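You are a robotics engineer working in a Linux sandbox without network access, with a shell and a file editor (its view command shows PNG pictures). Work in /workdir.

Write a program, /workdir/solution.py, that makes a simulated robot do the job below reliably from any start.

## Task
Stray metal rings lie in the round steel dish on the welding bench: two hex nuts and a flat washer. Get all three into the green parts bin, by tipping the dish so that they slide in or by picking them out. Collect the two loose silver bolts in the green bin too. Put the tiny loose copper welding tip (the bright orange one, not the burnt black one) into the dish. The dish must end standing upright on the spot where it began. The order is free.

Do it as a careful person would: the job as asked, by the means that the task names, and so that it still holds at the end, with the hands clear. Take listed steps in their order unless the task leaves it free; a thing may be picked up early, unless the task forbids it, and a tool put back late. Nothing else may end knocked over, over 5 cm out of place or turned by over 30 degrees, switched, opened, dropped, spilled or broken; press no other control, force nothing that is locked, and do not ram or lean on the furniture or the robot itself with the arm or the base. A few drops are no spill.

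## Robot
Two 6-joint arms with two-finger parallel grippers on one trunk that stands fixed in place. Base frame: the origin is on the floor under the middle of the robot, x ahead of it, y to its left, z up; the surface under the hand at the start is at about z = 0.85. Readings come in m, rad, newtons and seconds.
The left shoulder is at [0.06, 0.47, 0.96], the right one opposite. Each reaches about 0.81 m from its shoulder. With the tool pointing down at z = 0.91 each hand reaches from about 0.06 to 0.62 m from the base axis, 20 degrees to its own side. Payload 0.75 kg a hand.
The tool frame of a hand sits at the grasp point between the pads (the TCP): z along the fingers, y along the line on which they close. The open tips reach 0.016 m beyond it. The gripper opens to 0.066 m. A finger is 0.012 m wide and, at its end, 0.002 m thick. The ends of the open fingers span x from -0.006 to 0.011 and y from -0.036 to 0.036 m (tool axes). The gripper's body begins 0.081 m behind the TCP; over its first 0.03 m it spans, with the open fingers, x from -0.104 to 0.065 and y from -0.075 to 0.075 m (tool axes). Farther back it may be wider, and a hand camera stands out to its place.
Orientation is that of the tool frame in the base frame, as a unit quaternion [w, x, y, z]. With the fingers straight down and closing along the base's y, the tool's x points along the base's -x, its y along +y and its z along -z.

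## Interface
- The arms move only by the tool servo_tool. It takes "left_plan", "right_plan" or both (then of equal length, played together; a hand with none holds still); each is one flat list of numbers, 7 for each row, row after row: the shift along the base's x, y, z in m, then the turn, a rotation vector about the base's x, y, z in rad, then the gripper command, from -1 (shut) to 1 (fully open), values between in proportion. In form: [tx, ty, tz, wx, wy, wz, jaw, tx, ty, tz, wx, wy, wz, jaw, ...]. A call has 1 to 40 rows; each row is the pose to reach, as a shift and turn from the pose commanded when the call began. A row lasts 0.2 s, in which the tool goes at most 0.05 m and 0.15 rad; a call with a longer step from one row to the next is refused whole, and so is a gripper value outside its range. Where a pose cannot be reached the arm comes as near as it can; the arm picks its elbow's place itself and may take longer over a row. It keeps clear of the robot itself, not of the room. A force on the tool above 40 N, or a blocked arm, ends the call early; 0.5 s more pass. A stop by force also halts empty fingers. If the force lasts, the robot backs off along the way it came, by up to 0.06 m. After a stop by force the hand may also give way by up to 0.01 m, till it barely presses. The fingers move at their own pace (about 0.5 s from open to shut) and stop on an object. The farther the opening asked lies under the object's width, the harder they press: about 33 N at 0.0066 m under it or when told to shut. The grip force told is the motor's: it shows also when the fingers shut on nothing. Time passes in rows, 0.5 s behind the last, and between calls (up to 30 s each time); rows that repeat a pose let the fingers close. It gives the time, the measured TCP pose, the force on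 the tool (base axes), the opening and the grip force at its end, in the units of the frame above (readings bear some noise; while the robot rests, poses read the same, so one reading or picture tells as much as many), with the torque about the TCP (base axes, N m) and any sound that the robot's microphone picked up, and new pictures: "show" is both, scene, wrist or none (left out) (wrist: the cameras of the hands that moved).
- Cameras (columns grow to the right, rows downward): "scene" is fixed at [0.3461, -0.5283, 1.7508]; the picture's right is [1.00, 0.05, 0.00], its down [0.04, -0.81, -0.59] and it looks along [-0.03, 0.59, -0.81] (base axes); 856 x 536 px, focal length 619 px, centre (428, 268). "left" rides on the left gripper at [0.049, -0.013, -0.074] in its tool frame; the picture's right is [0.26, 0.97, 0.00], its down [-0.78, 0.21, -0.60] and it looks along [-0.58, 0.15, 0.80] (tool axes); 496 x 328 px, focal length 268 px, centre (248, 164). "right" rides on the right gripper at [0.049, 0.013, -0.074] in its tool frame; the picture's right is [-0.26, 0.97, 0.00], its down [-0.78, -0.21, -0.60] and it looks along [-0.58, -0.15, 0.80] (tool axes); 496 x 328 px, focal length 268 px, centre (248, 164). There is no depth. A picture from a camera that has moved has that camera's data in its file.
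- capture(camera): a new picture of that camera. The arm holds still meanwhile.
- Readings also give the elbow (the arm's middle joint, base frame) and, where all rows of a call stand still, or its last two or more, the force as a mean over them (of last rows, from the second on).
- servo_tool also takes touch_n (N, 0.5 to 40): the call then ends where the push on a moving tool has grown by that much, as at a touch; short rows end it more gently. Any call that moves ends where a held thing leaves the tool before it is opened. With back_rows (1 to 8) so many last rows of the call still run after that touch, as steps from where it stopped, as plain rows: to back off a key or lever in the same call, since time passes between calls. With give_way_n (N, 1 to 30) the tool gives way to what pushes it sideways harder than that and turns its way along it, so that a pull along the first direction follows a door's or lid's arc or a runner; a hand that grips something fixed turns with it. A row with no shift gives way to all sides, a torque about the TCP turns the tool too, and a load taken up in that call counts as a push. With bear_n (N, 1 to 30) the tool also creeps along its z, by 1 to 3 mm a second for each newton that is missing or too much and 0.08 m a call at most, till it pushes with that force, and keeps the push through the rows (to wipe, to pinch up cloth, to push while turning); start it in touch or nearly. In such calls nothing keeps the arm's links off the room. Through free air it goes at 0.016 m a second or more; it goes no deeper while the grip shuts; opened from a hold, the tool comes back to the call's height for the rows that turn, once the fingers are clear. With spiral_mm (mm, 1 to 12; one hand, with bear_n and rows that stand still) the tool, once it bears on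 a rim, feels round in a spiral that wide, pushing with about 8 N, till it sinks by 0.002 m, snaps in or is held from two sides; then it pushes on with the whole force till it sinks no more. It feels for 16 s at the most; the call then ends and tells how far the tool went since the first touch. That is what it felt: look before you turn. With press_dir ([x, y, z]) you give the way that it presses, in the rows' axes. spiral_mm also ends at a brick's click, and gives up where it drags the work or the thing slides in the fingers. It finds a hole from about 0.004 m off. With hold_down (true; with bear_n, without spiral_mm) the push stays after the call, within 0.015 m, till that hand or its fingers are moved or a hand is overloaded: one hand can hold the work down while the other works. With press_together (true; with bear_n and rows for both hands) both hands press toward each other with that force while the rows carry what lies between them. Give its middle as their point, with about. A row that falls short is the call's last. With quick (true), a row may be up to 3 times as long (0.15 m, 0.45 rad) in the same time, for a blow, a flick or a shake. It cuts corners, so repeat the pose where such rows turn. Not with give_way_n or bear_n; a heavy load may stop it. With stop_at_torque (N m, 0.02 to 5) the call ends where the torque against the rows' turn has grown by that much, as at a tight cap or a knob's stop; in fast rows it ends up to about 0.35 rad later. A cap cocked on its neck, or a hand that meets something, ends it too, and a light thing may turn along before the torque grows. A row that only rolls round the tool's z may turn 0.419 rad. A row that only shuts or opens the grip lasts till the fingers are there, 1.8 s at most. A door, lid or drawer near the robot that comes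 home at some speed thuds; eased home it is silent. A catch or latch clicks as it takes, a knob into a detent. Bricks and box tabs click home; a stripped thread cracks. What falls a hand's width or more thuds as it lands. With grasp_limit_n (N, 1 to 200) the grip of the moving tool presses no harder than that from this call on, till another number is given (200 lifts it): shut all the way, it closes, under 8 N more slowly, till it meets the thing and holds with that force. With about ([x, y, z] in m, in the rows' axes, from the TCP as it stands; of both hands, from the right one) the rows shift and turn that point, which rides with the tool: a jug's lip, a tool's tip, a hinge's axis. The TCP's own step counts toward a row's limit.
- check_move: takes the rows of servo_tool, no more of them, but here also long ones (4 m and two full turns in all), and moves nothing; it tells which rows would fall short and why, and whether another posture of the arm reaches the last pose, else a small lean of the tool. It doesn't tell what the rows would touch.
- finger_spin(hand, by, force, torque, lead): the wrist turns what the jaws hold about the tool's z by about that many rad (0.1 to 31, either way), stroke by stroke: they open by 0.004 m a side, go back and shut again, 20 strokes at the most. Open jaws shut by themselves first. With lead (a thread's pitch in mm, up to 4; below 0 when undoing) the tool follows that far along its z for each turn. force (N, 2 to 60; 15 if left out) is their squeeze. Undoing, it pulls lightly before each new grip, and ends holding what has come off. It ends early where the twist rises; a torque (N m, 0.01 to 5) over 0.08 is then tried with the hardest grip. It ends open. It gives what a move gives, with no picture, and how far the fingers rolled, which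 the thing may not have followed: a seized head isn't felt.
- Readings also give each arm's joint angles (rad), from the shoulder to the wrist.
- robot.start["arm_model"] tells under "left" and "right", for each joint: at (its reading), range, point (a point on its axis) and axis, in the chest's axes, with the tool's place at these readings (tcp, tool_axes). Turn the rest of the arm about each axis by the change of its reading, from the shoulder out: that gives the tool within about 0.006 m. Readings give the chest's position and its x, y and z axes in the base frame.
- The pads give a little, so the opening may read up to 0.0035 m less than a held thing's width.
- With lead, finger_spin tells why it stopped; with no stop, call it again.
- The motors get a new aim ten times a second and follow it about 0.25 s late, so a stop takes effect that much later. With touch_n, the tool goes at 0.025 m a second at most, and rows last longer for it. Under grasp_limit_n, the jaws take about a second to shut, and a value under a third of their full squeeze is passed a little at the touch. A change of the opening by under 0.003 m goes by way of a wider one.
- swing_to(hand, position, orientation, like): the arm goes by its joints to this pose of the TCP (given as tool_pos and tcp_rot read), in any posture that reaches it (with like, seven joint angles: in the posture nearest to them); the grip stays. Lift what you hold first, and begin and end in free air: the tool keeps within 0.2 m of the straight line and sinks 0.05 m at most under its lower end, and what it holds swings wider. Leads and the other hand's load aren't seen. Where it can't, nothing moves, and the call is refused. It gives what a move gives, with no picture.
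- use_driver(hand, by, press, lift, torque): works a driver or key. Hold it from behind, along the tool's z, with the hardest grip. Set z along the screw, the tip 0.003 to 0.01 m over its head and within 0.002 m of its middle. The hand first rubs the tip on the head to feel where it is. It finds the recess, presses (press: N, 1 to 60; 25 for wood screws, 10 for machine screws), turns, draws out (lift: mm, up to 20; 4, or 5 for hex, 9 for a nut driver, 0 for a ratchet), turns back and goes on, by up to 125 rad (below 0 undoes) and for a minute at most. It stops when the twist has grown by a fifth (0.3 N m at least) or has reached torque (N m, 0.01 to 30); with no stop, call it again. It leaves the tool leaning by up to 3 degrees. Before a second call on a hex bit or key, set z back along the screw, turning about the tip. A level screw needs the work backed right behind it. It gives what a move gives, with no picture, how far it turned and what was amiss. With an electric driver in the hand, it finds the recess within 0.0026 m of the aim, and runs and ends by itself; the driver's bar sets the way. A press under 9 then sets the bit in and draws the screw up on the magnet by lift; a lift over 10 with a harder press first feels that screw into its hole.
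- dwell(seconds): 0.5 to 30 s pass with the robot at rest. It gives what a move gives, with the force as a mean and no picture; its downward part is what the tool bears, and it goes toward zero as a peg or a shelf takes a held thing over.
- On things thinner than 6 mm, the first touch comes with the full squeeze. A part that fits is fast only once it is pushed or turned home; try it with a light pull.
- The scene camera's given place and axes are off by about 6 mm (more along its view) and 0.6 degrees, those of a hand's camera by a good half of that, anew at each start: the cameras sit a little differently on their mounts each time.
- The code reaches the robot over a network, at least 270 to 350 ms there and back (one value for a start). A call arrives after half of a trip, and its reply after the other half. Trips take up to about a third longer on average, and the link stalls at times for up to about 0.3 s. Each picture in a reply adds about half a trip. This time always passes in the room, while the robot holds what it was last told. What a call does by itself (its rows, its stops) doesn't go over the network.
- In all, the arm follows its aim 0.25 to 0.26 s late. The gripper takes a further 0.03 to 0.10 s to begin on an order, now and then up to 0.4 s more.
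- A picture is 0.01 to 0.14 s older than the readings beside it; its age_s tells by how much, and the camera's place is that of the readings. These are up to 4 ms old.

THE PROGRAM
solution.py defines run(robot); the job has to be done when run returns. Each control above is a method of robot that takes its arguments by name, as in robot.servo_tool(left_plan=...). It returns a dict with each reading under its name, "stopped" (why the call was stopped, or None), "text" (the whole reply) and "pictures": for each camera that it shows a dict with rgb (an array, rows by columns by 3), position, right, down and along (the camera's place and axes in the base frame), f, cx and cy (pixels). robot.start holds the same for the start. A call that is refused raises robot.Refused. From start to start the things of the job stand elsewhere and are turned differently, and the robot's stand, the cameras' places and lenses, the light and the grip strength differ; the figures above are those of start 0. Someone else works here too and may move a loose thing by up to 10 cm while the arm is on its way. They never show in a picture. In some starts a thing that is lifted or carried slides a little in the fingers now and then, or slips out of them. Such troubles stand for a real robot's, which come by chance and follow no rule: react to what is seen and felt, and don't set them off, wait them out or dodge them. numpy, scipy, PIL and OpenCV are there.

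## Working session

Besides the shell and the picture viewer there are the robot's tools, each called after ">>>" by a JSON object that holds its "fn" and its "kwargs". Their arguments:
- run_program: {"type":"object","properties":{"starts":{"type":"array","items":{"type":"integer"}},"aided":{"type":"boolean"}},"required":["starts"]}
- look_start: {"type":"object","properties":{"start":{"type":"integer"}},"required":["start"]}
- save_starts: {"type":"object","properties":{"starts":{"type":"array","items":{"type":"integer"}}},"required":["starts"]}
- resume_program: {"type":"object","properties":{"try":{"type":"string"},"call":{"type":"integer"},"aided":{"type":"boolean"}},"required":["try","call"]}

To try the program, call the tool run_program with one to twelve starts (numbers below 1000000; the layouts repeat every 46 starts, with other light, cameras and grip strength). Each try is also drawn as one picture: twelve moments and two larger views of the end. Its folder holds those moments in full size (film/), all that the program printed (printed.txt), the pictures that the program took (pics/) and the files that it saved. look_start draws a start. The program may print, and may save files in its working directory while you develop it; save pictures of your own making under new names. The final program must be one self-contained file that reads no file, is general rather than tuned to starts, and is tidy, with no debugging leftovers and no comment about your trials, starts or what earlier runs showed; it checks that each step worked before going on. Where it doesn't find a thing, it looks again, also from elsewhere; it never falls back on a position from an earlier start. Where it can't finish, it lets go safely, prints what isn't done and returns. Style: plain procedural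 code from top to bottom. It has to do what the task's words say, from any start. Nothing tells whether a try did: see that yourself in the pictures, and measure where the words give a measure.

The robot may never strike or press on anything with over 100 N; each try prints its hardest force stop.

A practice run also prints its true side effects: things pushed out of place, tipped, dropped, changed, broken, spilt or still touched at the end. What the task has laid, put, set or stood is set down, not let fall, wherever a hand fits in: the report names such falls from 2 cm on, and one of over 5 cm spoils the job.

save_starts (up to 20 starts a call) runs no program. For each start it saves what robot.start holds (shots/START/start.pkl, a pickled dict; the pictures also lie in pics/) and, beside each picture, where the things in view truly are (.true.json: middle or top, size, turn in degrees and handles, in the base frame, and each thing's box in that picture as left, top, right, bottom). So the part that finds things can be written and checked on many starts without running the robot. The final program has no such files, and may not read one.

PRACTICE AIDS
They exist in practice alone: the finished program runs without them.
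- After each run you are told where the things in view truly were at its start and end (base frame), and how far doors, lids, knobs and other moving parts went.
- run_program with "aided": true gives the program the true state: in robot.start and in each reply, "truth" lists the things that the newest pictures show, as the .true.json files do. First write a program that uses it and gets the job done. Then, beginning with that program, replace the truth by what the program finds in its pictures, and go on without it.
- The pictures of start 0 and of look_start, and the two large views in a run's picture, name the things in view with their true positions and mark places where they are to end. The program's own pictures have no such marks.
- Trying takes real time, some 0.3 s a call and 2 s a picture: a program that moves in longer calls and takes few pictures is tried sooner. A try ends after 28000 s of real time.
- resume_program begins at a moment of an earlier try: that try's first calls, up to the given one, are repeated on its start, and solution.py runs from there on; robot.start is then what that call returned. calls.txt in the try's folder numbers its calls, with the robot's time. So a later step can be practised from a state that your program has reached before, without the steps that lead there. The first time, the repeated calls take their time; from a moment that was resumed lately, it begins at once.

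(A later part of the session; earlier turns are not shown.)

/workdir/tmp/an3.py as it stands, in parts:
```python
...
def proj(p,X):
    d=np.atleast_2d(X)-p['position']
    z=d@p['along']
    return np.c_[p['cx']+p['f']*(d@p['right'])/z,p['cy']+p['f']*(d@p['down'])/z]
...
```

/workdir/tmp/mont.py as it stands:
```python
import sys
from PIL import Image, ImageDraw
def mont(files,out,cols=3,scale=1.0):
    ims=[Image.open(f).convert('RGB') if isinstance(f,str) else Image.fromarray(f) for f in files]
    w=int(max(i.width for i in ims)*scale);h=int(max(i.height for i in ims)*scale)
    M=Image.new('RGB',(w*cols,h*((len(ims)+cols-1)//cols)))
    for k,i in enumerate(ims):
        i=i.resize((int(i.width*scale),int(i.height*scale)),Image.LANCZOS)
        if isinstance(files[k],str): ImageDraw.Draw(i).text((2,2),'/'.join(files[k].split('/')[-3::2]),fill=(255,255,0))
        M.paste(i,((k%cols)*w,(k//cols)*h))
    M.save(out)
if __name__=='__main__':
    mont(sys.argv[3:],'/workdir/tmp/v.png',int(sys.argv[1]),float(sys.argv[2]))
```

View /workdir/tmp/v.png

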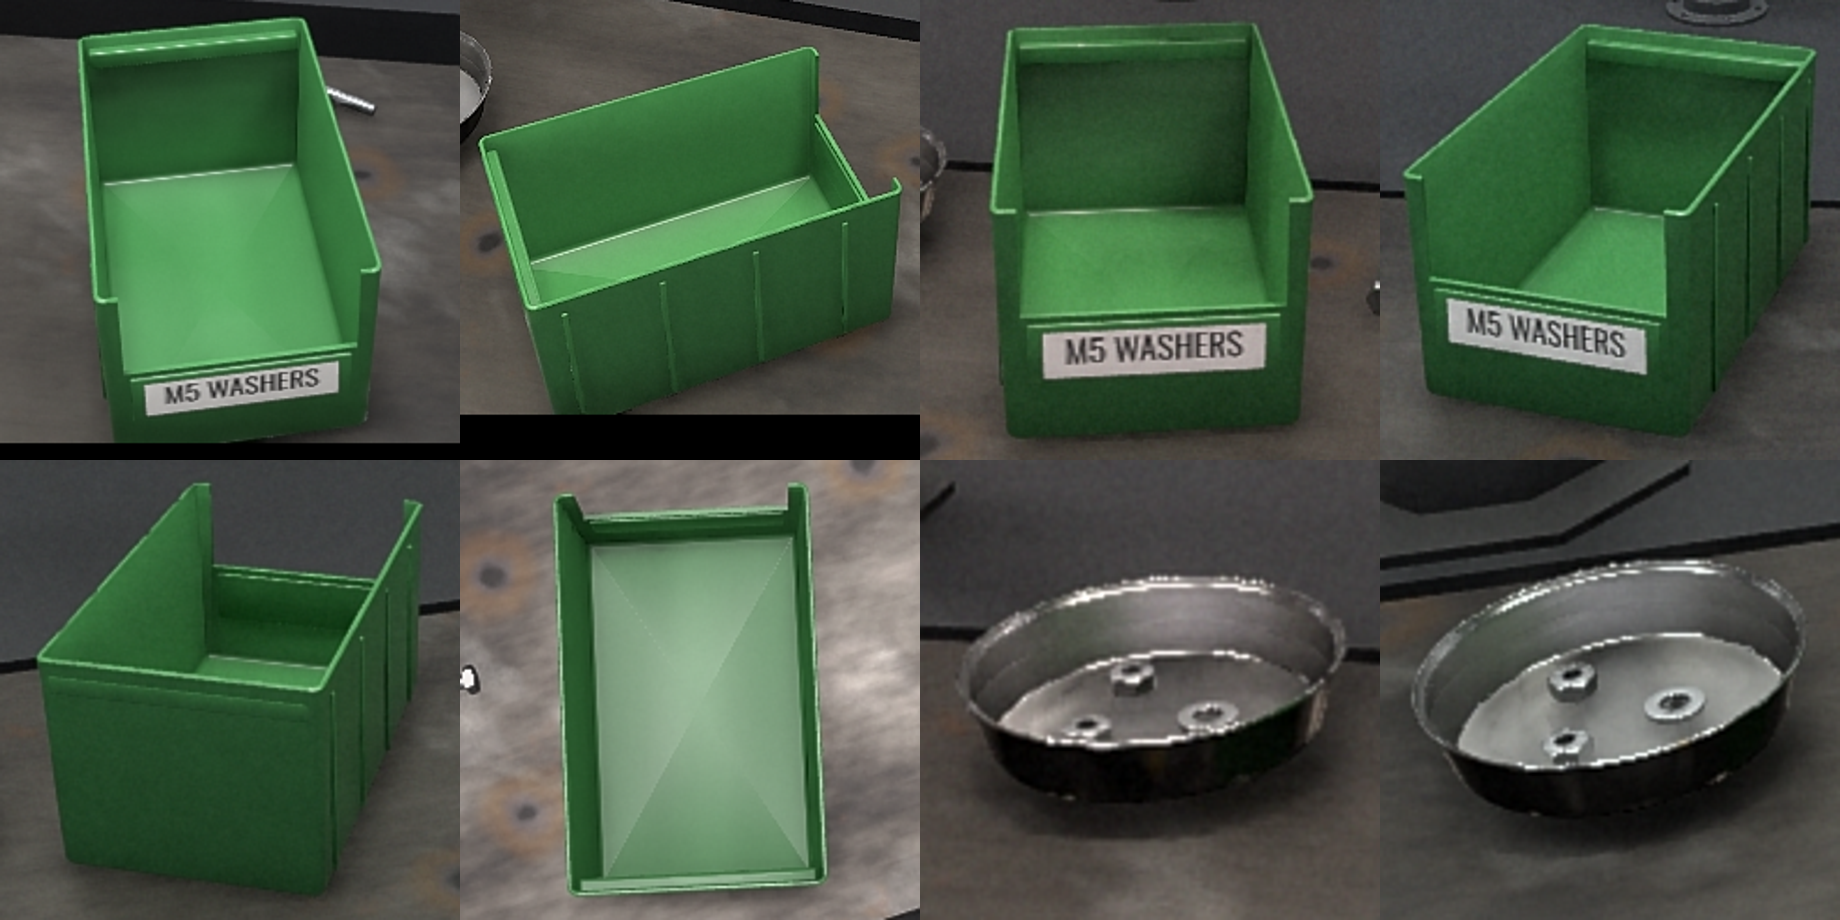

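```bash
cd /workdir; cat > tmp/lib.py <<'E'
import numpy as np, pickle
from scipy.spatial.transform import Rotation as Rot
LOG=[]
S={}
def quat(q): return Rot.from_quat([q[1],q[2],q[3],q[0]]).as_matrix()
DOWN=np.diag([-1.,1,-1])
def Rz(a): c,s=np.cos(a),np.sin(a); return np.array([[c,-s,0],[s,c,0],[0,0,1]])
def Ry(a): c,s=np.cos(a),np.sin(a); return np.array([[c,0,s],[0,1,0],[-s,0,c]])
def Rx(a): c,s=np.cos(a),np.sin(a); return np.array([[1,0,0],[0,c,-s],[0,s,c]])
SH={'left':np.array([.06,.47,.96]),'right':np.array([.06,-.47,.96])}
L1,L2,L3,OFF=0.30585,0.3,0.1997,0.19595
def fk(h,q):
    A=Rz(q[0]); F=A@Ry(q[1]+q[2]); R=F@Rz(q[3])@Ry(q[4])@Rz(q[5])
    return SH[h]+L1*(A@Ry(q[1]+OFF))[:,2]+L2*F[:,2]+L3*R[:,2],R
def ik(h,p,R):
    w=p-L3*R[:,2]-SH[h]; d=np.linalg.norm(w)
    if d>L1+L2-1e-4: return None
    az=np.arctan2(w[1],w[0]); el=np.arctan2(np.hypot(w[0],w[1]),w[2])
    a=np.arccos((L1*L1+d*d-L2*L2)/(2*L1*d)); b=np.arccos((L2*L2+d*d-L1*L1)/(2*L2*d))
    M=(Rz(az)@Ry(el+b)).T@R
    return np.array([az,el-a-OFF,a+b+OFF,np.arctan2(M[1,2],M[0,2]),np.arccos(M[2,2]),np.arctan2(M[2,1],-M[2,0])])
def ok(q): return q is not None and q[1]<1.17 and 0.5<q[2]<2.7 and 0.35<q[4]<2.12 and abs(q[5])<2.95 and abs(q[3])<1.5
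def joints(r,h):
    s=1 if h=='right' else -1
    return np.array(r[h+'_joint angles'])[[0,1,3,4,5,6]]*[s,1,1,s,1,s]
def init(robot):
    S['r']=robot; S['last']=robot.start
    LOG.append(('start',robot.start,None))
    for h in ('left','right'):
        S[h]=[np.array(robot.start[h+'_tool_pos']),quat(robot.start[h+'_tcp_rot']),1.0]
def rep(tag,h,r):
    p=np.array(r[h+'_tool_pos']);R=quat(r[h+'_tcp_rot'])
    print(len(LOG)-1,tag,h[0],r['time'],p,'e',np.round((p-S[h][0])*1e3,1),'dq',np.round((joints(r,h)-ik(h,*S[h][:2]))*1e3),'F',r[h+'_wrist_force'],'gap',r[h+'_finger_gap'],r[h+'_grip_force'],r['stopped'] or '',[k for k in r if 'reach' in k or 'sound' in k])
def play(h,poses,jaw,tag='',**kw):
    p0,R0,j0=S[h]; jaw=j0 if jaw is None else jaw
    rows=[]
    for p,R in poses: rows+=[*(p-p0),*Rot.from_matrix(R@R0.T).as_rotvec(),jaw]
    r=S['r'].servo_tool(**{h+'_plan':[float(x) for x in rows]},**kw)
    S[h]=[p,R,jaw]; S['last']=r
    LOG.append((tag,r,(h,p,R,jaw))); rep(tag,h,r)
    return r
def go(h,p=None,R=None,jaw=None,step=0.04,hold=0,**kw):
    p0,R0,j0=S[h]
    p=p0 if p is None else np.array(p,float); R=R0 if R is None else R
    d=p-p0; w=Rot.from_matrix(R@R0.T).as_rotvec()
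    n=int(max(1,np.ceil(np.linalg.norm(d)/step),np.ceil(np.linalg.norm(w)/0.14)))
    return play(h,[(p0+d*i/n,Rot.from_rotvec(w*i/n).as_matrix()@R0) for i in list(range(1,n+1))+[n]*hold],jaw,**kw)
def goj(h,q,jaw=None,hold=0,**kw):
    q0=ik(h,*S[h][:2])
    for n in range(1,200):
        P=[fk(h,q0+(q-q0)*i/n) for i in range(n+1)]
        if all(np.linalg.norm(a[0]-b[0])<.045 and Rot.from_matrix(a[1]@b[1].T).magnitude()<.14 for a,b in zip(P,P[1:])): break
    P=P[1:]+P[-1:]*hold
    while len(P)>20: play(h,P[:18],jaw,tag='part'); P=P[18:]
    return play(h,P,jaw,**kw)
def cap(c,tag=''):
    r=S['r'].capture(camera=c); LOG.append((tag,r,None)); return r
def save(): pickle.dump(LOG,open('log.pkl','wb'))
def truth(r,name): return [t for t in r['truth'] if name in t['name']]
E
cat tmp/lib.py > solution.py; cat >> solution.py <<'E'
def run(robot):
    init(robot)
    rng=np.random.default_rng(1)
    try:
        B=np.array(truth(robot.start,'parts bin')[0]['centre'])
        for h in ('left','right'):
            print(joints(robot.start,h),ik(h,*S[h][:2]))
            goj(h,ik(h,SH[h]+[.24,0,.2],DOWN))
        for h in ('left','right'):
            Q=[]
            while len(Q)<22:
                p=np.r_[B[:2]+rng.uniform(-.3,.3,2),rng.uniform(1.04,1.16)]
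                R=Rot.from_rotvec(np.r_[rng.normal(0,.3,2),0]).as_matrix()@Rz(rng.uniform(-3.14,3.14))@DOWN
                q=ik(h,p,R)
                v=R.T@(B-p)-[.049,0,-.074]; v/=np.linalg.norm(v)
                if ok(q) and abs(q[5])<2.6 and p[0]>.2 and R[2,2]<-.75 and v@[-.35,0,.937]>.97: Q.append(q)
            Q.sort(key=lambda q:q[5])
            for q in Q: goj(h,q,hold=3,show='wrist')
            goj(h,ik(h,SH[h]+[.24,0,.2],DOWN),show='scene')
    finally: save()
E
```

```text
(no output)
```

>>> {"fn": "run_program", "kwargs": {"starts": [7,23,34], "aided": true}}

```text
start 7: the program ran to its end; ended at 131 s after 49 calls; force stops 0; side effects: none; picture: runs/005_start7/film.png
truly, at the start (base frame, m): washer middle [0.37, -0.075, 0.865], turned -90.0 degrees; parts bin middle [0.406, 0.167, 0.912], turned 4.0 degrees; nut middle [0.394, -0.115, 0.868], turned -90.0 degrees; nut middle [0.346, -0.115, 0.868], turned -90.0 degrees; bolt middle [0.304, 0.376, 0.859], turned -83.0 degrees; bolt middle [0.54, 0.254, 0.859], turned 125.0 degrees; new contact tip middle [0.474, -0.143, 0.853], turned -78.0 degrees; steel parts dish middle [0.37, -0.095, 0.871], turned -90.0 degrees
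truly, at the end (base frame, m): washer middle [0.37, -0.075, 0.865], turned -90.0 degrees; parts bin middle [0.406, 0.167, 0.912], turned 4.0 degrees; nut middle [0.394, -0.115, 0.868], turned -90.0 degrees; nut middle [0.346, -0.115, 0.868], turned -90.0 degrees; bolt middle [0.304, 0.376, 0.859], turned -83.0 degrees; bolt middle [0.54, 0.254, 0.859], turned 125.0 degrees; new contact tip middle [0.474, -0.143, 0.853], turned -78.0 degrees; steel parts dish middle [0.37, -0.095, 0.871], turned -90.0 degrees; vice handle middle [0.217, 0.83, 0.928], turned to 0.0 degrees (shut 0.0, open 8640.0); vice jaw middle [0.391, 0.83, 0.912], slid to 0.0 (shut 0.0, open 0.096)
truly, parts that move: vice handle turns from 0 (shut) to 8640 (open) degrees: 0 at the start, 0 to 0 on the way, 0 at the end; vice jaw slides from 0 (shut) to 96 (open) mm: 0 at the start, 0 to 0 on the way, 0 at the end
 gap 0.0661 0.0  []
31  r 87.1 [0.3233 0.0242 1.0846] e [  0.5   3.1 -17.4] dq [ -9.  44. -31.  38.  35. -27.] F [11.5, 26.7, 10.2] gap 0.0661 0.1  []
32  r 89.3 [ 0.312  -0.0693  1.097 ] e [ -0.9   1.8 -10.1] dq [ -6.  28. -15.  24.  27. -21.] F [7.5, 14.1, 5.3] gap 0.0661 0.0  []
33  r 91.3 [ 0.3184 -0.0215  1.089 ] e [-2.4 -3.1  0.9] dq [ -8.  -5.   1.  22.  17. -21.] F [-12.5, -20.7, -14.0] gap 0.0661 0.0  []
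34  r 93.5 [ 0.2754 -0.0988  1.1108] e [-1.2  2.9 -4.7] dq [ -5.  21. -18.  28.  29. -24.] F [8.5, 13.7, 7.1] gap 0.0661 0.1  []
35  r 95.9 [0.2033 0.0039 1.1556] e [-2.1 -2.5  0.6] dq [ -5.  -9.   5.  22.   4. -18.] F [-1.6, -19.4, -13.1] gap 0.0661 0.0  []
36  r 97.9 [0.2041 0.0323 1.0937] e [-2.6 -3.3  0.2] dq [ -4. -11.  11.  20.   5. -16.] F [-2.4, -22.6, -10.9] gap 0.0661 0.1  []
37  r 100.7 [0.3969 0.0447 1.0486] e [-4.1 -4.8 -1.6] dq [ -4. -24.  45.  18.  -6. -14.] F [-18.5, -23.0, -9.7] gap 0.0661 0.0  []
38  r 102.5 [0.3814 0.0273 1.0218] e [  3.1  -1.  -19.4] dq [-12.  24.  17.  19.  -8. -16.] F [15.1, 20.3, 3.2] gap 0.0661 0.0  []
39  r 105.1 [0.248  0.0107 1.1401] e [  1.7   5.6 -13.4] dq [-10.  31.  -7.  23.   2. -11.] F [7.4, 21.8, 8.6] gap 0.0661 0.0  []
40  r 107.3 [ 0.3141 -0.0233  1.1221] e [-1.4 -0.3 -2.5] dq [-4.  0.  5. 13.  2. -9.] F [-5.6, -7.9, -6.6] gap 0.0661 0.1  []
41  r 109.9 [ 0.2652 -0.0377  1.0691] e [-0.8  0.6 -9.7] dq [ -7.  15.   2.  29.   5. -31.] F [6.9, 17.9, 5.2] gap 0.0661 0.1  []
42  r 112.3 [ 0.2407 -0.083   1.1499] e [-2.4 -3.4  3.1] dq [ -6. -14.   7.  18.   3. -15.] F [-6.8, -16.1, -13.1] gap 0.0661 0.1  []
43  r 114.7 [0.3103 0.035  1.045 ] e [-4.6 -3.6 -0.8] dq [ -0. -20.  31.  19.  -7. -13.] F [-9.0, -20.1, -6.0] gap 0.0661 0.1  []
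44  r 117.0 [ 0.2495 -0.0356  1.1342] e [ 1.4  1.6 -7.7] dq [ -6.  19.  -7.  17.  13. -16.] F [6.1, 16.8, 9.0] gap 0.0661 0.0  []
45  r 119.5 [0.2857 0.0736 1.0438] e [-3.3 -5.5  1.1] dq [ -0. -43.  75.   5. -35.  -8.] F [-11.6, -27.6, -12.4] gap 0.0661 0.0  []
46  r 121.8 [0.368  0.054  1.0441] e [-2.7 -5.   0.2] dq [ -1. -37.  65.   3. -26. -10.] F [-6.7, -9.3, -1.8] gap 0.0661 0.1  []
47  r 124.1 [0.3347 0.019  1.1195] e [  1.7   3.3 -20.2] dq [  2.  15.  37.  -0. -15.  -5.] F [-2.9, -1.8, -10.5] gap 0.0661 0.1  []
48  r 126.9 [ 0.2025 -0.0298  1.1332] e [  0.8   1.  -10.4] dq [-4. 12. 15.  2. -7. -3.] F [5.3, 18.2, 10.8] gap 0.0661 0.0  []
49  r 130.9 [ 0.3037 -0.4711  1.1631] e [ 3.7 -1.1  3.1] dq [-16.  19. -28.  14.  15. -12.] F [12.0, 1.0, 9.6] gap 0.0661 0.0  []

start 23: the program ran to its end; ended at 131 s after 50 calls; force stops 0; side effects: none; picture: runs/005_start23/film.png
truly, at the start (base frame, m): washer middle [0.37, -0.226, 0.865], turned -90.0 degrees; parts bin middle [0.364, -0.056, 0.912], turned -80.0 degrees; nut middle [0.394, -0.266, 0.868], turned -90.0 degrees; nut middle [0.346, -0.266, 0.868], turned -90.0 degrees; bolt middle [0.328, 0.079, 0.859], turned -23.0 degrees; bolt middle [0.379, 0.178, 0.859], turned -64.0 degrees; new contact tip middle [0.615, -0.176, 0.853], turned 85.0 degrees; steel parts dish middle [0.37, -0.246, 0.871], turned -90.0 degrees
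truly, at the end (base frame, m): washer middle [0.37, -0.226, 0.865], turned -90.0 degrees; parts bin middle [0.364, -0.056, 0.912], turned -80.0 degrees; nut middle [0.394, -0.266, 0.868], turned -90.0 degrees; nut middle [0.346, -0.266, 0.868], turned -90.0 degrees; bolt middle [0.328, 0.079, 0.859], turned -23.0 degrees; bolt middle [0.379, 0.178, 0.859], turned -64.0 degrees; new contact tip middle [0.615, -0.176, 0.853], turned 85.0 degrees; steel parts dish middle [0.37, -0.246, 0.871], turned -90.0 degrees
0.0659 0.0  []
32  r 85.1 [ 0.3762 -0.0547  1.0912] e [-1.4 -1.6 -1.8] dq [ -5.  14. -26.  13.  29. -16.] F [-13.5, -24.8, -12.7] gap 0.0659 0.0  []
33  r 87.7 [ 0.3715 -0.1603  1.0623] e [  1.2  -1.6 -12.8] dq [-11.  30.  -3.  12.  22. -17.] F [13.7, 13.3, 5.8] gap 0.0659 0.1  []
34  r 89.8 [ 0.3335 -0.1144  1.1034] e [-0.4 -3.4 -0.3] dq [-11.   3.  -0.  18.  17.  -3.] F [-2.2, -2.4, 2.6] gap 0.0659 0.0  []
35  r 92.6 [ 0.3366 -0.2346  1.0765] e [ 0.7 -1.2 -7.3] dq [ -9.  27.  -6.  11.  25. -11.] F [13.8, 8.9, 5.6] gap 0.0659 0.1  []
36  r 94.8 [ 0.391  -0.1562  1.0516] e [-4.2 -6.1 -2.5] dq [-15. -10.  20.  23.  14. -19.] F [-10.5, -10.0, -5.0] gap 0.0659 0.1  []
37  r 96.9 [ 0.3449 -0.1372  1.1013] e [-0.4 -4.  -2.2] dq [-14.  -4.   9.  21.   7. -15.] F [-9.3, -14.2, -9.2] gap 0.0659 0.0  []
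38  r 99.5 [ 0.272  -0.2911  1.1081] e [1.1 3.  1. ] dq [ -2.  26. -25.  12.  25. -10.] F [6.7, 7.6, 5.0] gap 0.0659 0.0  []
39  r 102.0 [ 0.3548 -0.1436  1.0673] e [-3.5 -4.5  3.3] dq [ -6. -12.   6.  11.  17.  -4.] F [-11.2, -11.3, -8.5] gap 0.0659 0.0  []
40  r 105.0 [ 0.2708 -0.056   1.0816] e [-0.4 -1.7 -1.2] dq [ -8.   1.  -2.  18.  10. -13.] F [-4.2, -22.0, -10.5] gap 0.0659 0.1  []
41  r 107.4 [ 0.2391 -0.1928  1.1074] e [ 1.1  3.5 -5.1] dq [-10.  25. -11.  18.   8. -23.] F [4.8, 13.5, 7.8] gap 0.0659 0.1  []
42  r 110.1 [ 0.3117 -0.0525  1.0509] e [ 0.8 -4.4 -1.1] dq [-13.  -9.  16.  20.  -2. -22.] F [-8.8, -19.0, -9.2] gap 0.0659 0.2  []
43  r 112.3 [ 0.3565 -0.1083  1.1157] e [  2.2   5.3 -20.9] dq [-3. 38. 12. 14. -2. -9.] F [2.1, 4.2, -5.8] gap 0.0659 0.1  []
44  r 114.8 [ 0.2046 -0.2183  1.1508] e [ 0.3 -0.4 -2.7] dq [-5.  5.  2.  7.  5. -8.] F [7.7, 7.4, 9.5] gap 0.0659 0.1  []
45  r 117.2 [ 0.2434 -0.0683  1.1088] e [ 0.6 -4.1 -3.7] dq [ -6. -14.  30.   4. -17.  -8.] F [-2.6, -14.8, -9.4] gap 0.0659 0.1  []
46  r 119.7 [0.252  0.0028 1.0925] e [ 1.  -2.9 -3. ] dq [ -3. -25.  53.   3. -27.  -2.] F [-4.3, -27.0, -12.6] gap 0.0659 0.0  []
47  r 122.3 [ 0.267  -0.0814  1.0534] e [ -0.7   2.5 -13.7] dq [  8.  28.   5. -12.   2.   4.] F [6.6, 17.7, 5.2] gap 0.0659 0.1  []
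48  r 124.2 [ 0.2492 -0.0267  1.1134] e [-2.2 -4.5 -3.6] dq [  6. -26.  56.  -8. -22.   5.] F [-4.5, -21.9, -12.9] gap 0.0659 0.2  []
49  r 127.2 [ 0.2491 -0.1014  1.0542] e [  0.    0.5 -11.6] dq [ 11.  21.   7. -27.   0.  14.] F [8.2, 14.3, 4.9] gap 0.0659 0.1  []
50  r 130.4 [ 0.301  -0.4699  1.1516] e [ 1.   0.1 -8.4] dq [-9.  8. 23. 12. -8. -7.] F [2.3, 1.6, -7.3] gap 0.0659 0.1  []

start 34: the program ran to its end; ended at 137 s after 50 calls; force stops 0; side effects: none; picture: runs/005_start34/film.png
truly, at the start (base frame, m): washer middle [0.37, -0.169, 0.865], turned -90.0 degrees; parts bin middle [0.408, 0.005, 0.912], turned -79.0 degrees; nut middle [0.394, -0.209, 0.868], turned -90.0 degrees; nut middle [0.346, -0.209, 0.868], turned -90.0 degrees; bolt middle [0.379, 0.218, 0.859], turned -116.0 degrees; bolt middle [0.383, 0.374, 0.859], turned -166.0 degrees; new contact tip middle [0.555, -0.14, 0.853], turned 108.0 degrees; steel parts dish middle [0.37, -0.189, 0.871], turned -90.0 degrees
truly, at the end (base frame, m): washer middle [0.37, -0.169, 0.865], turned -90.0 degrees; parts bin middle [0.408, 0.005, 0.912], turned -79.0 degrees; nut middle [0.394, -0.209, 0.868], turned -90.0 degrees; nut middle [0.346, -0.209, 0.868], turned -90.0 degrees; bolt middle [0.379, 0.218, 0.859], turned -116.0 degrees; bolt middle [0.383, 0.374, 0.859], turned -166.0 degrees; new contact tip middle [0.555, -0.14, 0.853], turned 108.0 degrees; steel parts dish middle [0.37, -0.189, 0.871], turned -90.0 degrees
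2  r 87.9 [ 0.437  -0.0902  1.0512] e [-2.2 -1.1 -2.9] dq [ -5.  17. -21.  17.  38. -14.] F [6.1, 7.3, 6.3] gap 0.0659 0.1  []
33  r 90.0 [ 0.3815 -0.1714  1.0748] e [ 1.6  1.  -9. ] dq [ -6.  33. -16.  14.  26.  -5.] F [14.1, 10.2, 5.2] gap 0.0659 0.1  []
34  r 92.6 [ 0.3884 -0.0747  1.1025] e [-0.9 -2.5 -1. ] dq [-11.  13. -23.  23.  31. -12.] F [-15.1, -21.4, -15.2] gap 0.0659 0.1  []
35  r 94.6 [ 0.3159 -0.0404  1.1003] e [  2.3   2.7 -14.4] dq [ -7.  39. -20.  16.  22.  -8.] F [12.8, 23.2, 10.8] gap 0.0659 0.1  []
36  r 97.1 [ 0.316  -0.2329  1.1046] e [ 1.1  0.2 -2.5] dq [-16.  23. -21.  25.  33. -26.] F [7.9, 9.2, 8.2] gap 0.0659 0.0  []
37  r 99.7 [ 0.4021 -0.0819  1.0618] e [-0.2 -3.8 -2.2] dq [-13.   3.   1.  19.  16. -15.] F [-15.1, -17.0, -11.0] gap 0.0659 0.1  []
38  r 102.0 [ 0.2827 -0.1325  1.1061] e [ 0.7  2.8 -6.4] dq [ -8.  25. -14.  22.  13. -15.] F [8.9, 14.2, 6.2] gap 0.0659 0.0  []
39  r 104.7 [ 0.3755 -0.086   1.0653] e [-2.7 -2.7 -1.3] dq [ -5.  -3.   9.  13.  12. -13.] F [-12.8, -11.4, -7.5] gap 0.0659 0.1  []
40  r 107.8 [ 0.2467 -0.0863  1.0827] e [-0.7  3.2 -8.5] dq [ -8.  22. -12.  25.   5. -22.] F [4.8, 17.1, 4.2] gap 0.0659 0.0  []
41  r 111.0 [ 0.2481 -0.1548  1.1501] e [-0.2  2.1 -3.4] dq [ -5.  15. -10.  14.  15. -17.] F [5.2, 10.1, 8.8] gap 0.0659 0.1  []
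42  r 114.4 [ 0.4317 -0.2181  1.1065] e [-2.1 -2.2 -0.9] dq [ -5. -15.  26.   1. -10.  -8.] F [-16.7, -6.0, -10.8] gap 0.0659 0.0  []
43  r 117.5 [ 0.285  -0.0075  1.1106] e [-1.8 -4.3 -1.9] dq [ -3. -15.  27.  10.  -3.  -9.] F [-3.1, -13.9, -5.8] gap 0.0659 0.1  []
44  r 120.7 [ 0.3381 -0.1455  1.1326] e [ 3.1  0.8 -7.1] dq [-3. 14.  5.  0. -3.  0.] F [13.4, 9.4, 7.3] gap 0.0659 0.0  []
45  r 123.3 [ 0.2031 -0.1924  1.143 ] e [-0.6  0.4 -0.6] dq [ 2.  3. -3.  2.  4.  2.] F [5.4, 9.2, 8.1] gap 0.0659 0.1  []
46  r 126.0 [ 0.3075 -0.0255  1.0667] e [-4.2 -2.6 -0.4] dq [ 10. -18.  28.  -9.  -9.   3.] F [-9.7, -17.2, -9.9] gap 0.0659 0.0  []
47  r 128.6 [ 0.4255 -0.0908  1.1033] e [-2.4 -0.8 -0.7] dq [  8. -17.  26. -15. -12.  -0.] F [-20.4, -15.6, -14.7] gap 0.0659 0.0  []
48  r 131.0 [ 0.2935 -0.0403  1.0544] e [  0.4   0.6 -11.4] dq [  7.  18.   5. -21.   2.  15.] F [5.9, 8.4, 0.5] gap 0.0659 0.1  []
49  r 133.2 [ 2.3060e-01 -9.0000e-04  1.1184e+00] e [-1.  -1.7 -5. ] dq [  8.   5.   6. -16.  11.  10.] F [-2.0, -12.7, -9.5] gap 0.0659 0.0  []
50  r 137.1 [ 0.3041 -0.4709  1.1624] e [ 4.1 -0.9  2.4] dq [-16.  15. -22.  14.   9.  -5.] F [10.1, 1.0, 7.7] gap 0.0659 0.0  []
```

```bash
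cd /workdir; cat > tmp/vis.py <<'E'
import numpy as np,cv2
from scipy.spatial.transform import Rotation as Rot
from scipy.optimize import least_squares
from scipy import ndimage as ndi
def cam_of(p): return dict(o=np.array(p['position'],float),A=Rot.from_matrix(np.c_[p['right'],p['down'],p['along']]).as_matrix(),f=p['f'],c=np.array([p['cx'],p['cy']])-.5,rgb=p['rgb'])
def proj(c,X):
    d=(np.asarray(X)-c['o'])@c['A']
    return c['c']+c['f']*d[...,:2]/np.maximum(d[...,2:],1e-3)
def moved(c,x): return dict(c,o=c['o']+x[:3],A=Rot.from_rotvec(x[3:6]).as_matrix()@c['A'])
def corners(lo,hi): return np.array([[x,y,z] for x in (lo[0],hi[0]) for y in (lo[1],hi[1]) for z in (lo[2],hi[2])])
def Rz(a): c,s=np.cos(a),np.sin(a); return np.array([[c,-s,0],[s,c,0],[0,0,1]])
def green(rgb):
    f=cv2.GaussianBlur(rgb.astype(np.float32),(0,0),0.7)
    return (f[...,1]-np.maximum(f[...,0],f[...,2]))/(f[...,1]+12)
def binparts(a=.1165,b=.0735,h=.125,hf=.069,post=.008):
    return [corners([-a,-b,0],[a,b,hf]),corners([-a,-b,0],[a,-b+.003,h]),corners([-a,b-.003,0],[a,b,h]),corners([-a,-b,0],[-a+.003,b,h]),corners([a-.003,-b,0],[a,-b+post,h]),corners([a-.003,b-post,0],[a,b,h])]
def binedges(a=.1165,b=.0735,h=.125,hf=.069,post=.008):
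    E=[]
    for s in (-1,1):
        E+=[([-a,s*b,z],[a,s*b,z]) for z in (0,h)]+[([x,s*(b-.001),0],[x,s*(b-.001),h]) for x in (-a+.001,a-.001)]+[([s*a,-b,0],[s*a,b,0]),([a,s*(b-post),hf],[a,s*(b-post),h])]
    E+=[([-a,-b,h],[-a,b,h]),([a,-b,hf],[a,b,hf])]
    return np.vstack([np.linspace(u,v,int(np.linalg.norm(np.subtract(u,v))/.005))[1:-1] for u,v in E])
def sil(c,parts):
    m=np.zeros(c['rgb'].shape[:2],np.uint8)
    for P in parts: cv2.fillConvexPoly(m,cv2.convexHull(np.round(np.clip(proj(c,P),-4000,4000)*16).astype(np.int32)),1,shift=4)
    return m
def fingerparts(gap):
    out=[]
    for s in (-1,1):
        g=gap/2
        tip=corners([-.006,s*(g-.001),.018],[.011,s*(g+.004),.018]); mid=corners([-.032,s*(g-.001),-.045],[.032,s*(g+.028),-.066])
        out.append(np.vstack([tip,mid]))
    return out
def samp(im,u): return ndi.map_coordinates(im,[u[...,1],u[...,0]],order=1,mode='nearest')
def sdf(m):
    m=m.astype(np.uint8)
    return np.where(m>0,.5-cv2.distanceTransform(m,cv2.DIST_L2,5),cv2.distanceTransform(1-m,cv2.DIST_L2,5)-.5)
E
cat > tmp/an5.py <<'E'
import pickle,sys
sys.path.insert(0,'tmp')
from vis import *
from lib import quat,joints
from mont import mont
OUT=[];ims=[]
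for run in ('005_start7','005_start23','005_start34'):
  L=pickle.load(open(f'runs/{run}/log.pkl','rb'))
  B=[t for t in L[0][1]['truth'] if t['name']=='parts bin'][0]
  Rb=Rz(np.radians(B['yaw']-90));tb=np.r_[B['centre'][:2],.85]
  parts=[P@Rb.T+tb for P in binparts()];E=binedges()@Rb.T+tb
  for i,(tag,r,cmd) in enumerate(L[1:]):
    for h,p in r['pictures'].items():
        if h=='scene': continue
        c=cam_of(p);R=quat(r[h+'_tcp_rot']);t=np.array(r[h+'_tool_pos'])
        fm=cv2.dilate(sil(c,[P@R.T+t for P in fingerparts(r[h+'_finger_gap'])]),np.ones((25,25),np.uint8))
        fm[:3]=fm[-3:]=1;fm[:,:3]=fm[:,-3:]=1
        g=ndi.binary_fill_holes(ndi.binary_opening(green(c['rgb'])>.17))
        idx=ndi.distance_transform_edt(fm,return_distances=False,return_indices=True)
        D=cv2.GaussianBlur(sdf(g[idx[0],idx[1]]),(0,0),1)
        x=np.zeros(6)
        for sc in (20,10,5,2,1,1):
            c2=moved(c,x);u=proj(c2,E)
            keep=(np.abs(samp(sdf(sil(c2,parts)),u))<1.3)&(samp(fm.astype(np.float32),u)<.1)
            def res(x):
                d=samp(D,proj(moved(c,x),E[keep]))
                return np.r_[d/np.sqrt(1+np.abs(d)/sc)/max(1,sc)/2,x[:3]/.015,x[3:]/.08]
            s=least_squares(res,x,x_scale=.01,diff_step=None);x=s.x
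        c2=moved(c,x);u=proj(c2,E[keep]);d=samp(D,u)
        dR=Rot.from_rotvec(x[3:]).as_matrix()
        tt=c2['o']+dR@(t-c['o'])
        cov=np.linalg.inv(s.jac.T@s.jac)
        OUT.append(dict(run=run,h=h,q=joints(r,h),t=t,R=R,x=x,cov=cov,o=c['o'],n=keep.sum(),rms=np.median(np.abs(d))))
        if i%3==0: print(run[4:],h[0],np.round(joints(r,h),1),'dt',np.round((tt-t)*1e3),'rot',np.round(np.degrees(x[3:]),1),keep.sum(),np.round(np.median(np.abs(d)),2),np.round(np.degrees(np.sqrt(np.diag(cov)[3:])),1))
        im=c['rgb'].copy();im[fm>0]=im[fm>0]//2+np.uint8([0,0,60])
        for a in u: cv2.circle(im,tuple(np.round(a).astype(int).tolist()),1,(255,0,0))
        ims.append(im)
pickle.dump(OUT,open('tmp/poses.pkl','wb'))
mont(ims[::15],'tmp/v.png')
E
python3 tmp/an5.py
```

```text
start7 l [-1.1  0.2  1.1  0.2  1.6 -1.6] dt [13.  5.  0.] rot [ 0.6 -2.7  2.4] 96 0.2 [0.8 1.3 0.5]
start7 l [-1.1  0.3  0.9  0.1  2.1 -0.8] dt [10.  1. -2.] rot [ 1.4 -3.4  3.5] 93 0.2 [0.9 1.8 0.6]
start7 l [-0.2  0.   1.3 -0.7  1.7 -0.3] dt [-17.  51.  17.] rot [-4.2 -0.8 -4.9] 137 4.41 [0.8 0.8 0.7]
start7 l [-0.4 -0.1  1.7 -0.4  1.5  0.1] dt [  4.   5. -13.] rot [4.4 0.2 0.6] 76 0.18 [0.8 1.6 0.8]
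start7 l [-0.3 -0.1  1.5 -0.3  1.8  0.8] dt [  8.   8. -15.] rot [3.7 1.3 1.6] 121 0.37 [0.6 0.6 0.4]
start7 l [-0.7  0.4  0.9  0.1  1.9  1.1] dt [ 4.  2. -8.] rot [ 2.2 -2.8  2.4] 60 0.47 [0.8 1.2 0.4]
start7 l [-0.8  0.7  0.5  0.3  2.   2.1] dt [ 2.  3. -7.] rot [ 1.  -1.7  3.1] 59 0.27 [1.1 2.1 0.5]
start7 r [ 0.7  0.6  0.7  0.4  1.6 -1.1] dt [-0. -6. -7.] rot [ 2.4  0.  -1. ] 121 0.44 [0.6 0.9 0.5]
start7 r [ 1.2  0.5  0.9 -0.3  1.4 -0.6] dt [-7.  1.  4.] rot [ 1.5  0.  -0.3] 81 0.25 [0.7 0.9 0.6]
start7 r [ 1.  -0.2  1.7  0.1  1.  -0.3] dt [-3. -6.  2.] rot [2.1 0.3 0. ] 136 0.14 [0.6 0.9 0.6]
start7 r [0.9 0.6 0.8 0.2 1.2 0.1] dt [ 3. -2.  3.] rot [1.9 2.  0.2] 56 0.22 [0.9 0.8 0.9]
start7 r [1.  0.3 1.1 0.1 1.4 0.3] dt [-3. -3.  4.] rot [ 1.9  0.5 -0.2] 112 0.24 [0.7 1.4 0.6]
start7 r [ 1.2  0.5  1.  -0.2  1.3  0.5] dt [-5. -2. 10.] rot [ 1.   1.8 -0.6] 92 0.36 [0.7 1.7 0.7]
start7 r [1.  0.7 0.7 0.3 1.3 0.9] dt [-5.  4.  7.] rot [1.5 0.2 0.2] 73 0.38 [0.5 1.9 0.6]
start23 l [-1.3  0.6  0.7  0.2  1.6 -1.8] dt [ -9.   3. -10.] rot [ 3.   0.6 -2.8] 63 0.29 [1.  0.8 0.5]
start23 l [-0.9  0.3  1.4 -0.3  1.3 -0.7] dt [-5.  6. -4.] rot [ 0.5  0.7 -0.8] 55 0.42 [1.2 2.  0.9]
start23 l [-1.1  0.6  0.7  0.2  1.6 -0.4] dt [-11.   3.  -3.] rot [2.1 0.9 1.5] 52 0.56 [1.3 1.9 1.4]
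start23 l [-1.1 -0.6  2.2  0.1  0.9 -0. ] dt [-2. 12.  0.] rot [ 1.4  1.  -1.5] 136 0.15 [0.8 0.7 0.9]
start23 l [-0.9  0.6  0.5 -0.1  1.9  0.3] dt [-7. -2.  2.] rot [ 2.9 -0.2 -1.4] 68 0.43 [1.3 1.1 0.9]
start23 l [-1.2  0.6  0.5  0.4  1.8  0.9] dt [-13. -11.   8.] rot [6.4 0.5 1.7] 94 1.13 [1.  1.2 0.8]
start23 l [-0.3  0.7  0.6 -0.5  1.9  1.8] dt [ 3.  9. 10.] rot [-0.9 -0.4 -2.3] 140 0.24 [0.9 0.8 0.6]
start23 r [ 0.8  0.1  1.3  0.3  1.3 -2.6] dt [-7.  3. -2.] rot [ 0.6  2.4 -0.6] 63 0.21 [1.7 1.4 1.1]
start23 r [ 0.3  0.   1.6  0.7  1.5 -1.7] dt [-2.  8.  8.] rot [ 3.6  1.6 -0.5] 65 0.2 [1.1 0.9 1.5]
start23 r [ 0.9  0.5  0.7 -0.   2.  -1.2] dt [-4.  2. -3.] rot [-1.   3.9  0.2] 103 0.49 [0.9 1.1 0.3]
start23 r [ 0.9  0.2  1.3 -0.2  1.6 -1. ] dt [-7. -1. -4.] rot [-0.   3.7 -0.9] 84 0.25 [1.7 0.9 0.4]
start23 r [ 1.3  0.4  1.  -0.5  1.8 -0.6] dt [-10. -11. -10.] rot [-0.1  3.3  0.4] 58 0.88 [1.4 1.2 0.7]
start23 r [ 0.9  0.3  0.9 -0.   1.7 -0.4] dt [-1.  1. -4.] rot [0.4 4.2 0.1] 69 0.32 [0.9 1.2 0.7]
start23 r [ 1.4  0.6  0.7 -0.5  1.8  1.1] dt [ 4. -7. -7.] rot [ 0.1  4.4 -1.2] 86 0.55 [1.  1.  1.1]
start23 r [ 1.  -0.1  1.7  0.1  1.1  1.7] dt [-9. -0. -7.] rot [-0.7  3.1 -1.6] 60 0.11 [1.7 1.2 0.6]
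start34 l [-1.2  0.4  1.1  0.2  1.4 -1.7] dt [-3.  6. -4.] rot [ 2.5 -1.2  1.3] 60 0.27 [1.3 1.1 0.4]
start34 l [-0.7  0.2  1.4 -0.3  1.4 -0.5] dt [-2.  9. -3.] rot [3.1 0.7 1.3] 56 0.22 [1.6 1.7 0.8]
start34 l [-1.   0.5  1.   0.2  1.5 -0.3] dt [ 2. 10. -0.] rot [1.4 0.  3.1] 46 0.33 [1.5 1.7 1.7]
start34 l [-0.9  0.1  1.3 -0.1  1.4  0.2] dt [ 6. 13. -1.] rot [2.1 0.6 1.5] 78 0.16 [1.8 0.9 0.7]
start34 l [-0.8  0.5  0.7 -0.1  1.8  0.5] dt [-2.  4.  2.] rot [ 3.7 -0.5  2.7] 79 0.34 [1.5 0.9 0.8]
start34 l [-0.3  0.5  0.7 -0.7  1.9  0.9] dt [-3. 10. -2.] rot [2.6 1.  1.8] 99 0.22 [1.5 0.6 0.6]
start34 l [-0.4  0.1  1.3 -0.4  1.5  1.7] dt [-8.  8. -2.] rot [1.9 0.6 2.6] 101 0.27 [1.5 0.7 0.6]
start34 r [ 1.1  0.3  1.1 -0.2  1.2 -2.5] dt [-4.  3. -9.] rot [0.5 1.5 0.5] 64 0.28 [2.1 1.4 0.6]
start34 r [ 0.8  0.5  0.9  0.1  1.6 -1.2] dt [-4.  3. -0.] rot [1.3 0.3 0.6] 40 0.22 [1.7 1.4 1.8]
start34 r [ 0.9  0.5  0.7 -0.2  1.7 -1. ] dt [-2.  3. -2.] rot [0.8 0.9 0.9] 86 0.22 [1.5 0.9 0.4]
start34 r [ 0.8  0.4  1.   0.2  1.5 -0.7] dt [1. 7. 1.] rot [ 0.4  0.5 -0.1] 54 0.18 [1.5 1.1 1.1]
start34 r [ 1.4  0.2  1.4 -0.6  1.6 -0.3] dt [-0.  2. -5.] rot [-0.2  1.3  1. ] 107 0.52 [0.8 0.7 0.5]
start34 r [ 1.2  0.4  1.  -0.3  1.5  0.6] dt [ 9.  3. -7.] rot [-0.   0.9  0.4] 78 0.17 [1.6 1.  0.5]
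start34 r [ 1.1  0.3  1.1 -0.1  1.4  1.4] dt [-7. -4. -9.] rot [-0.5 -0.6  1.5] 61 0.19 [1.6 0.8 0.6]
start34 r [ 1.3  0.2  1.2 -0.2  1.3  2.2] dt [  2.  -4. -10.] rot [-0.   2.2  0.2] 66 0.21 [1.6 1.1 0.7]
```

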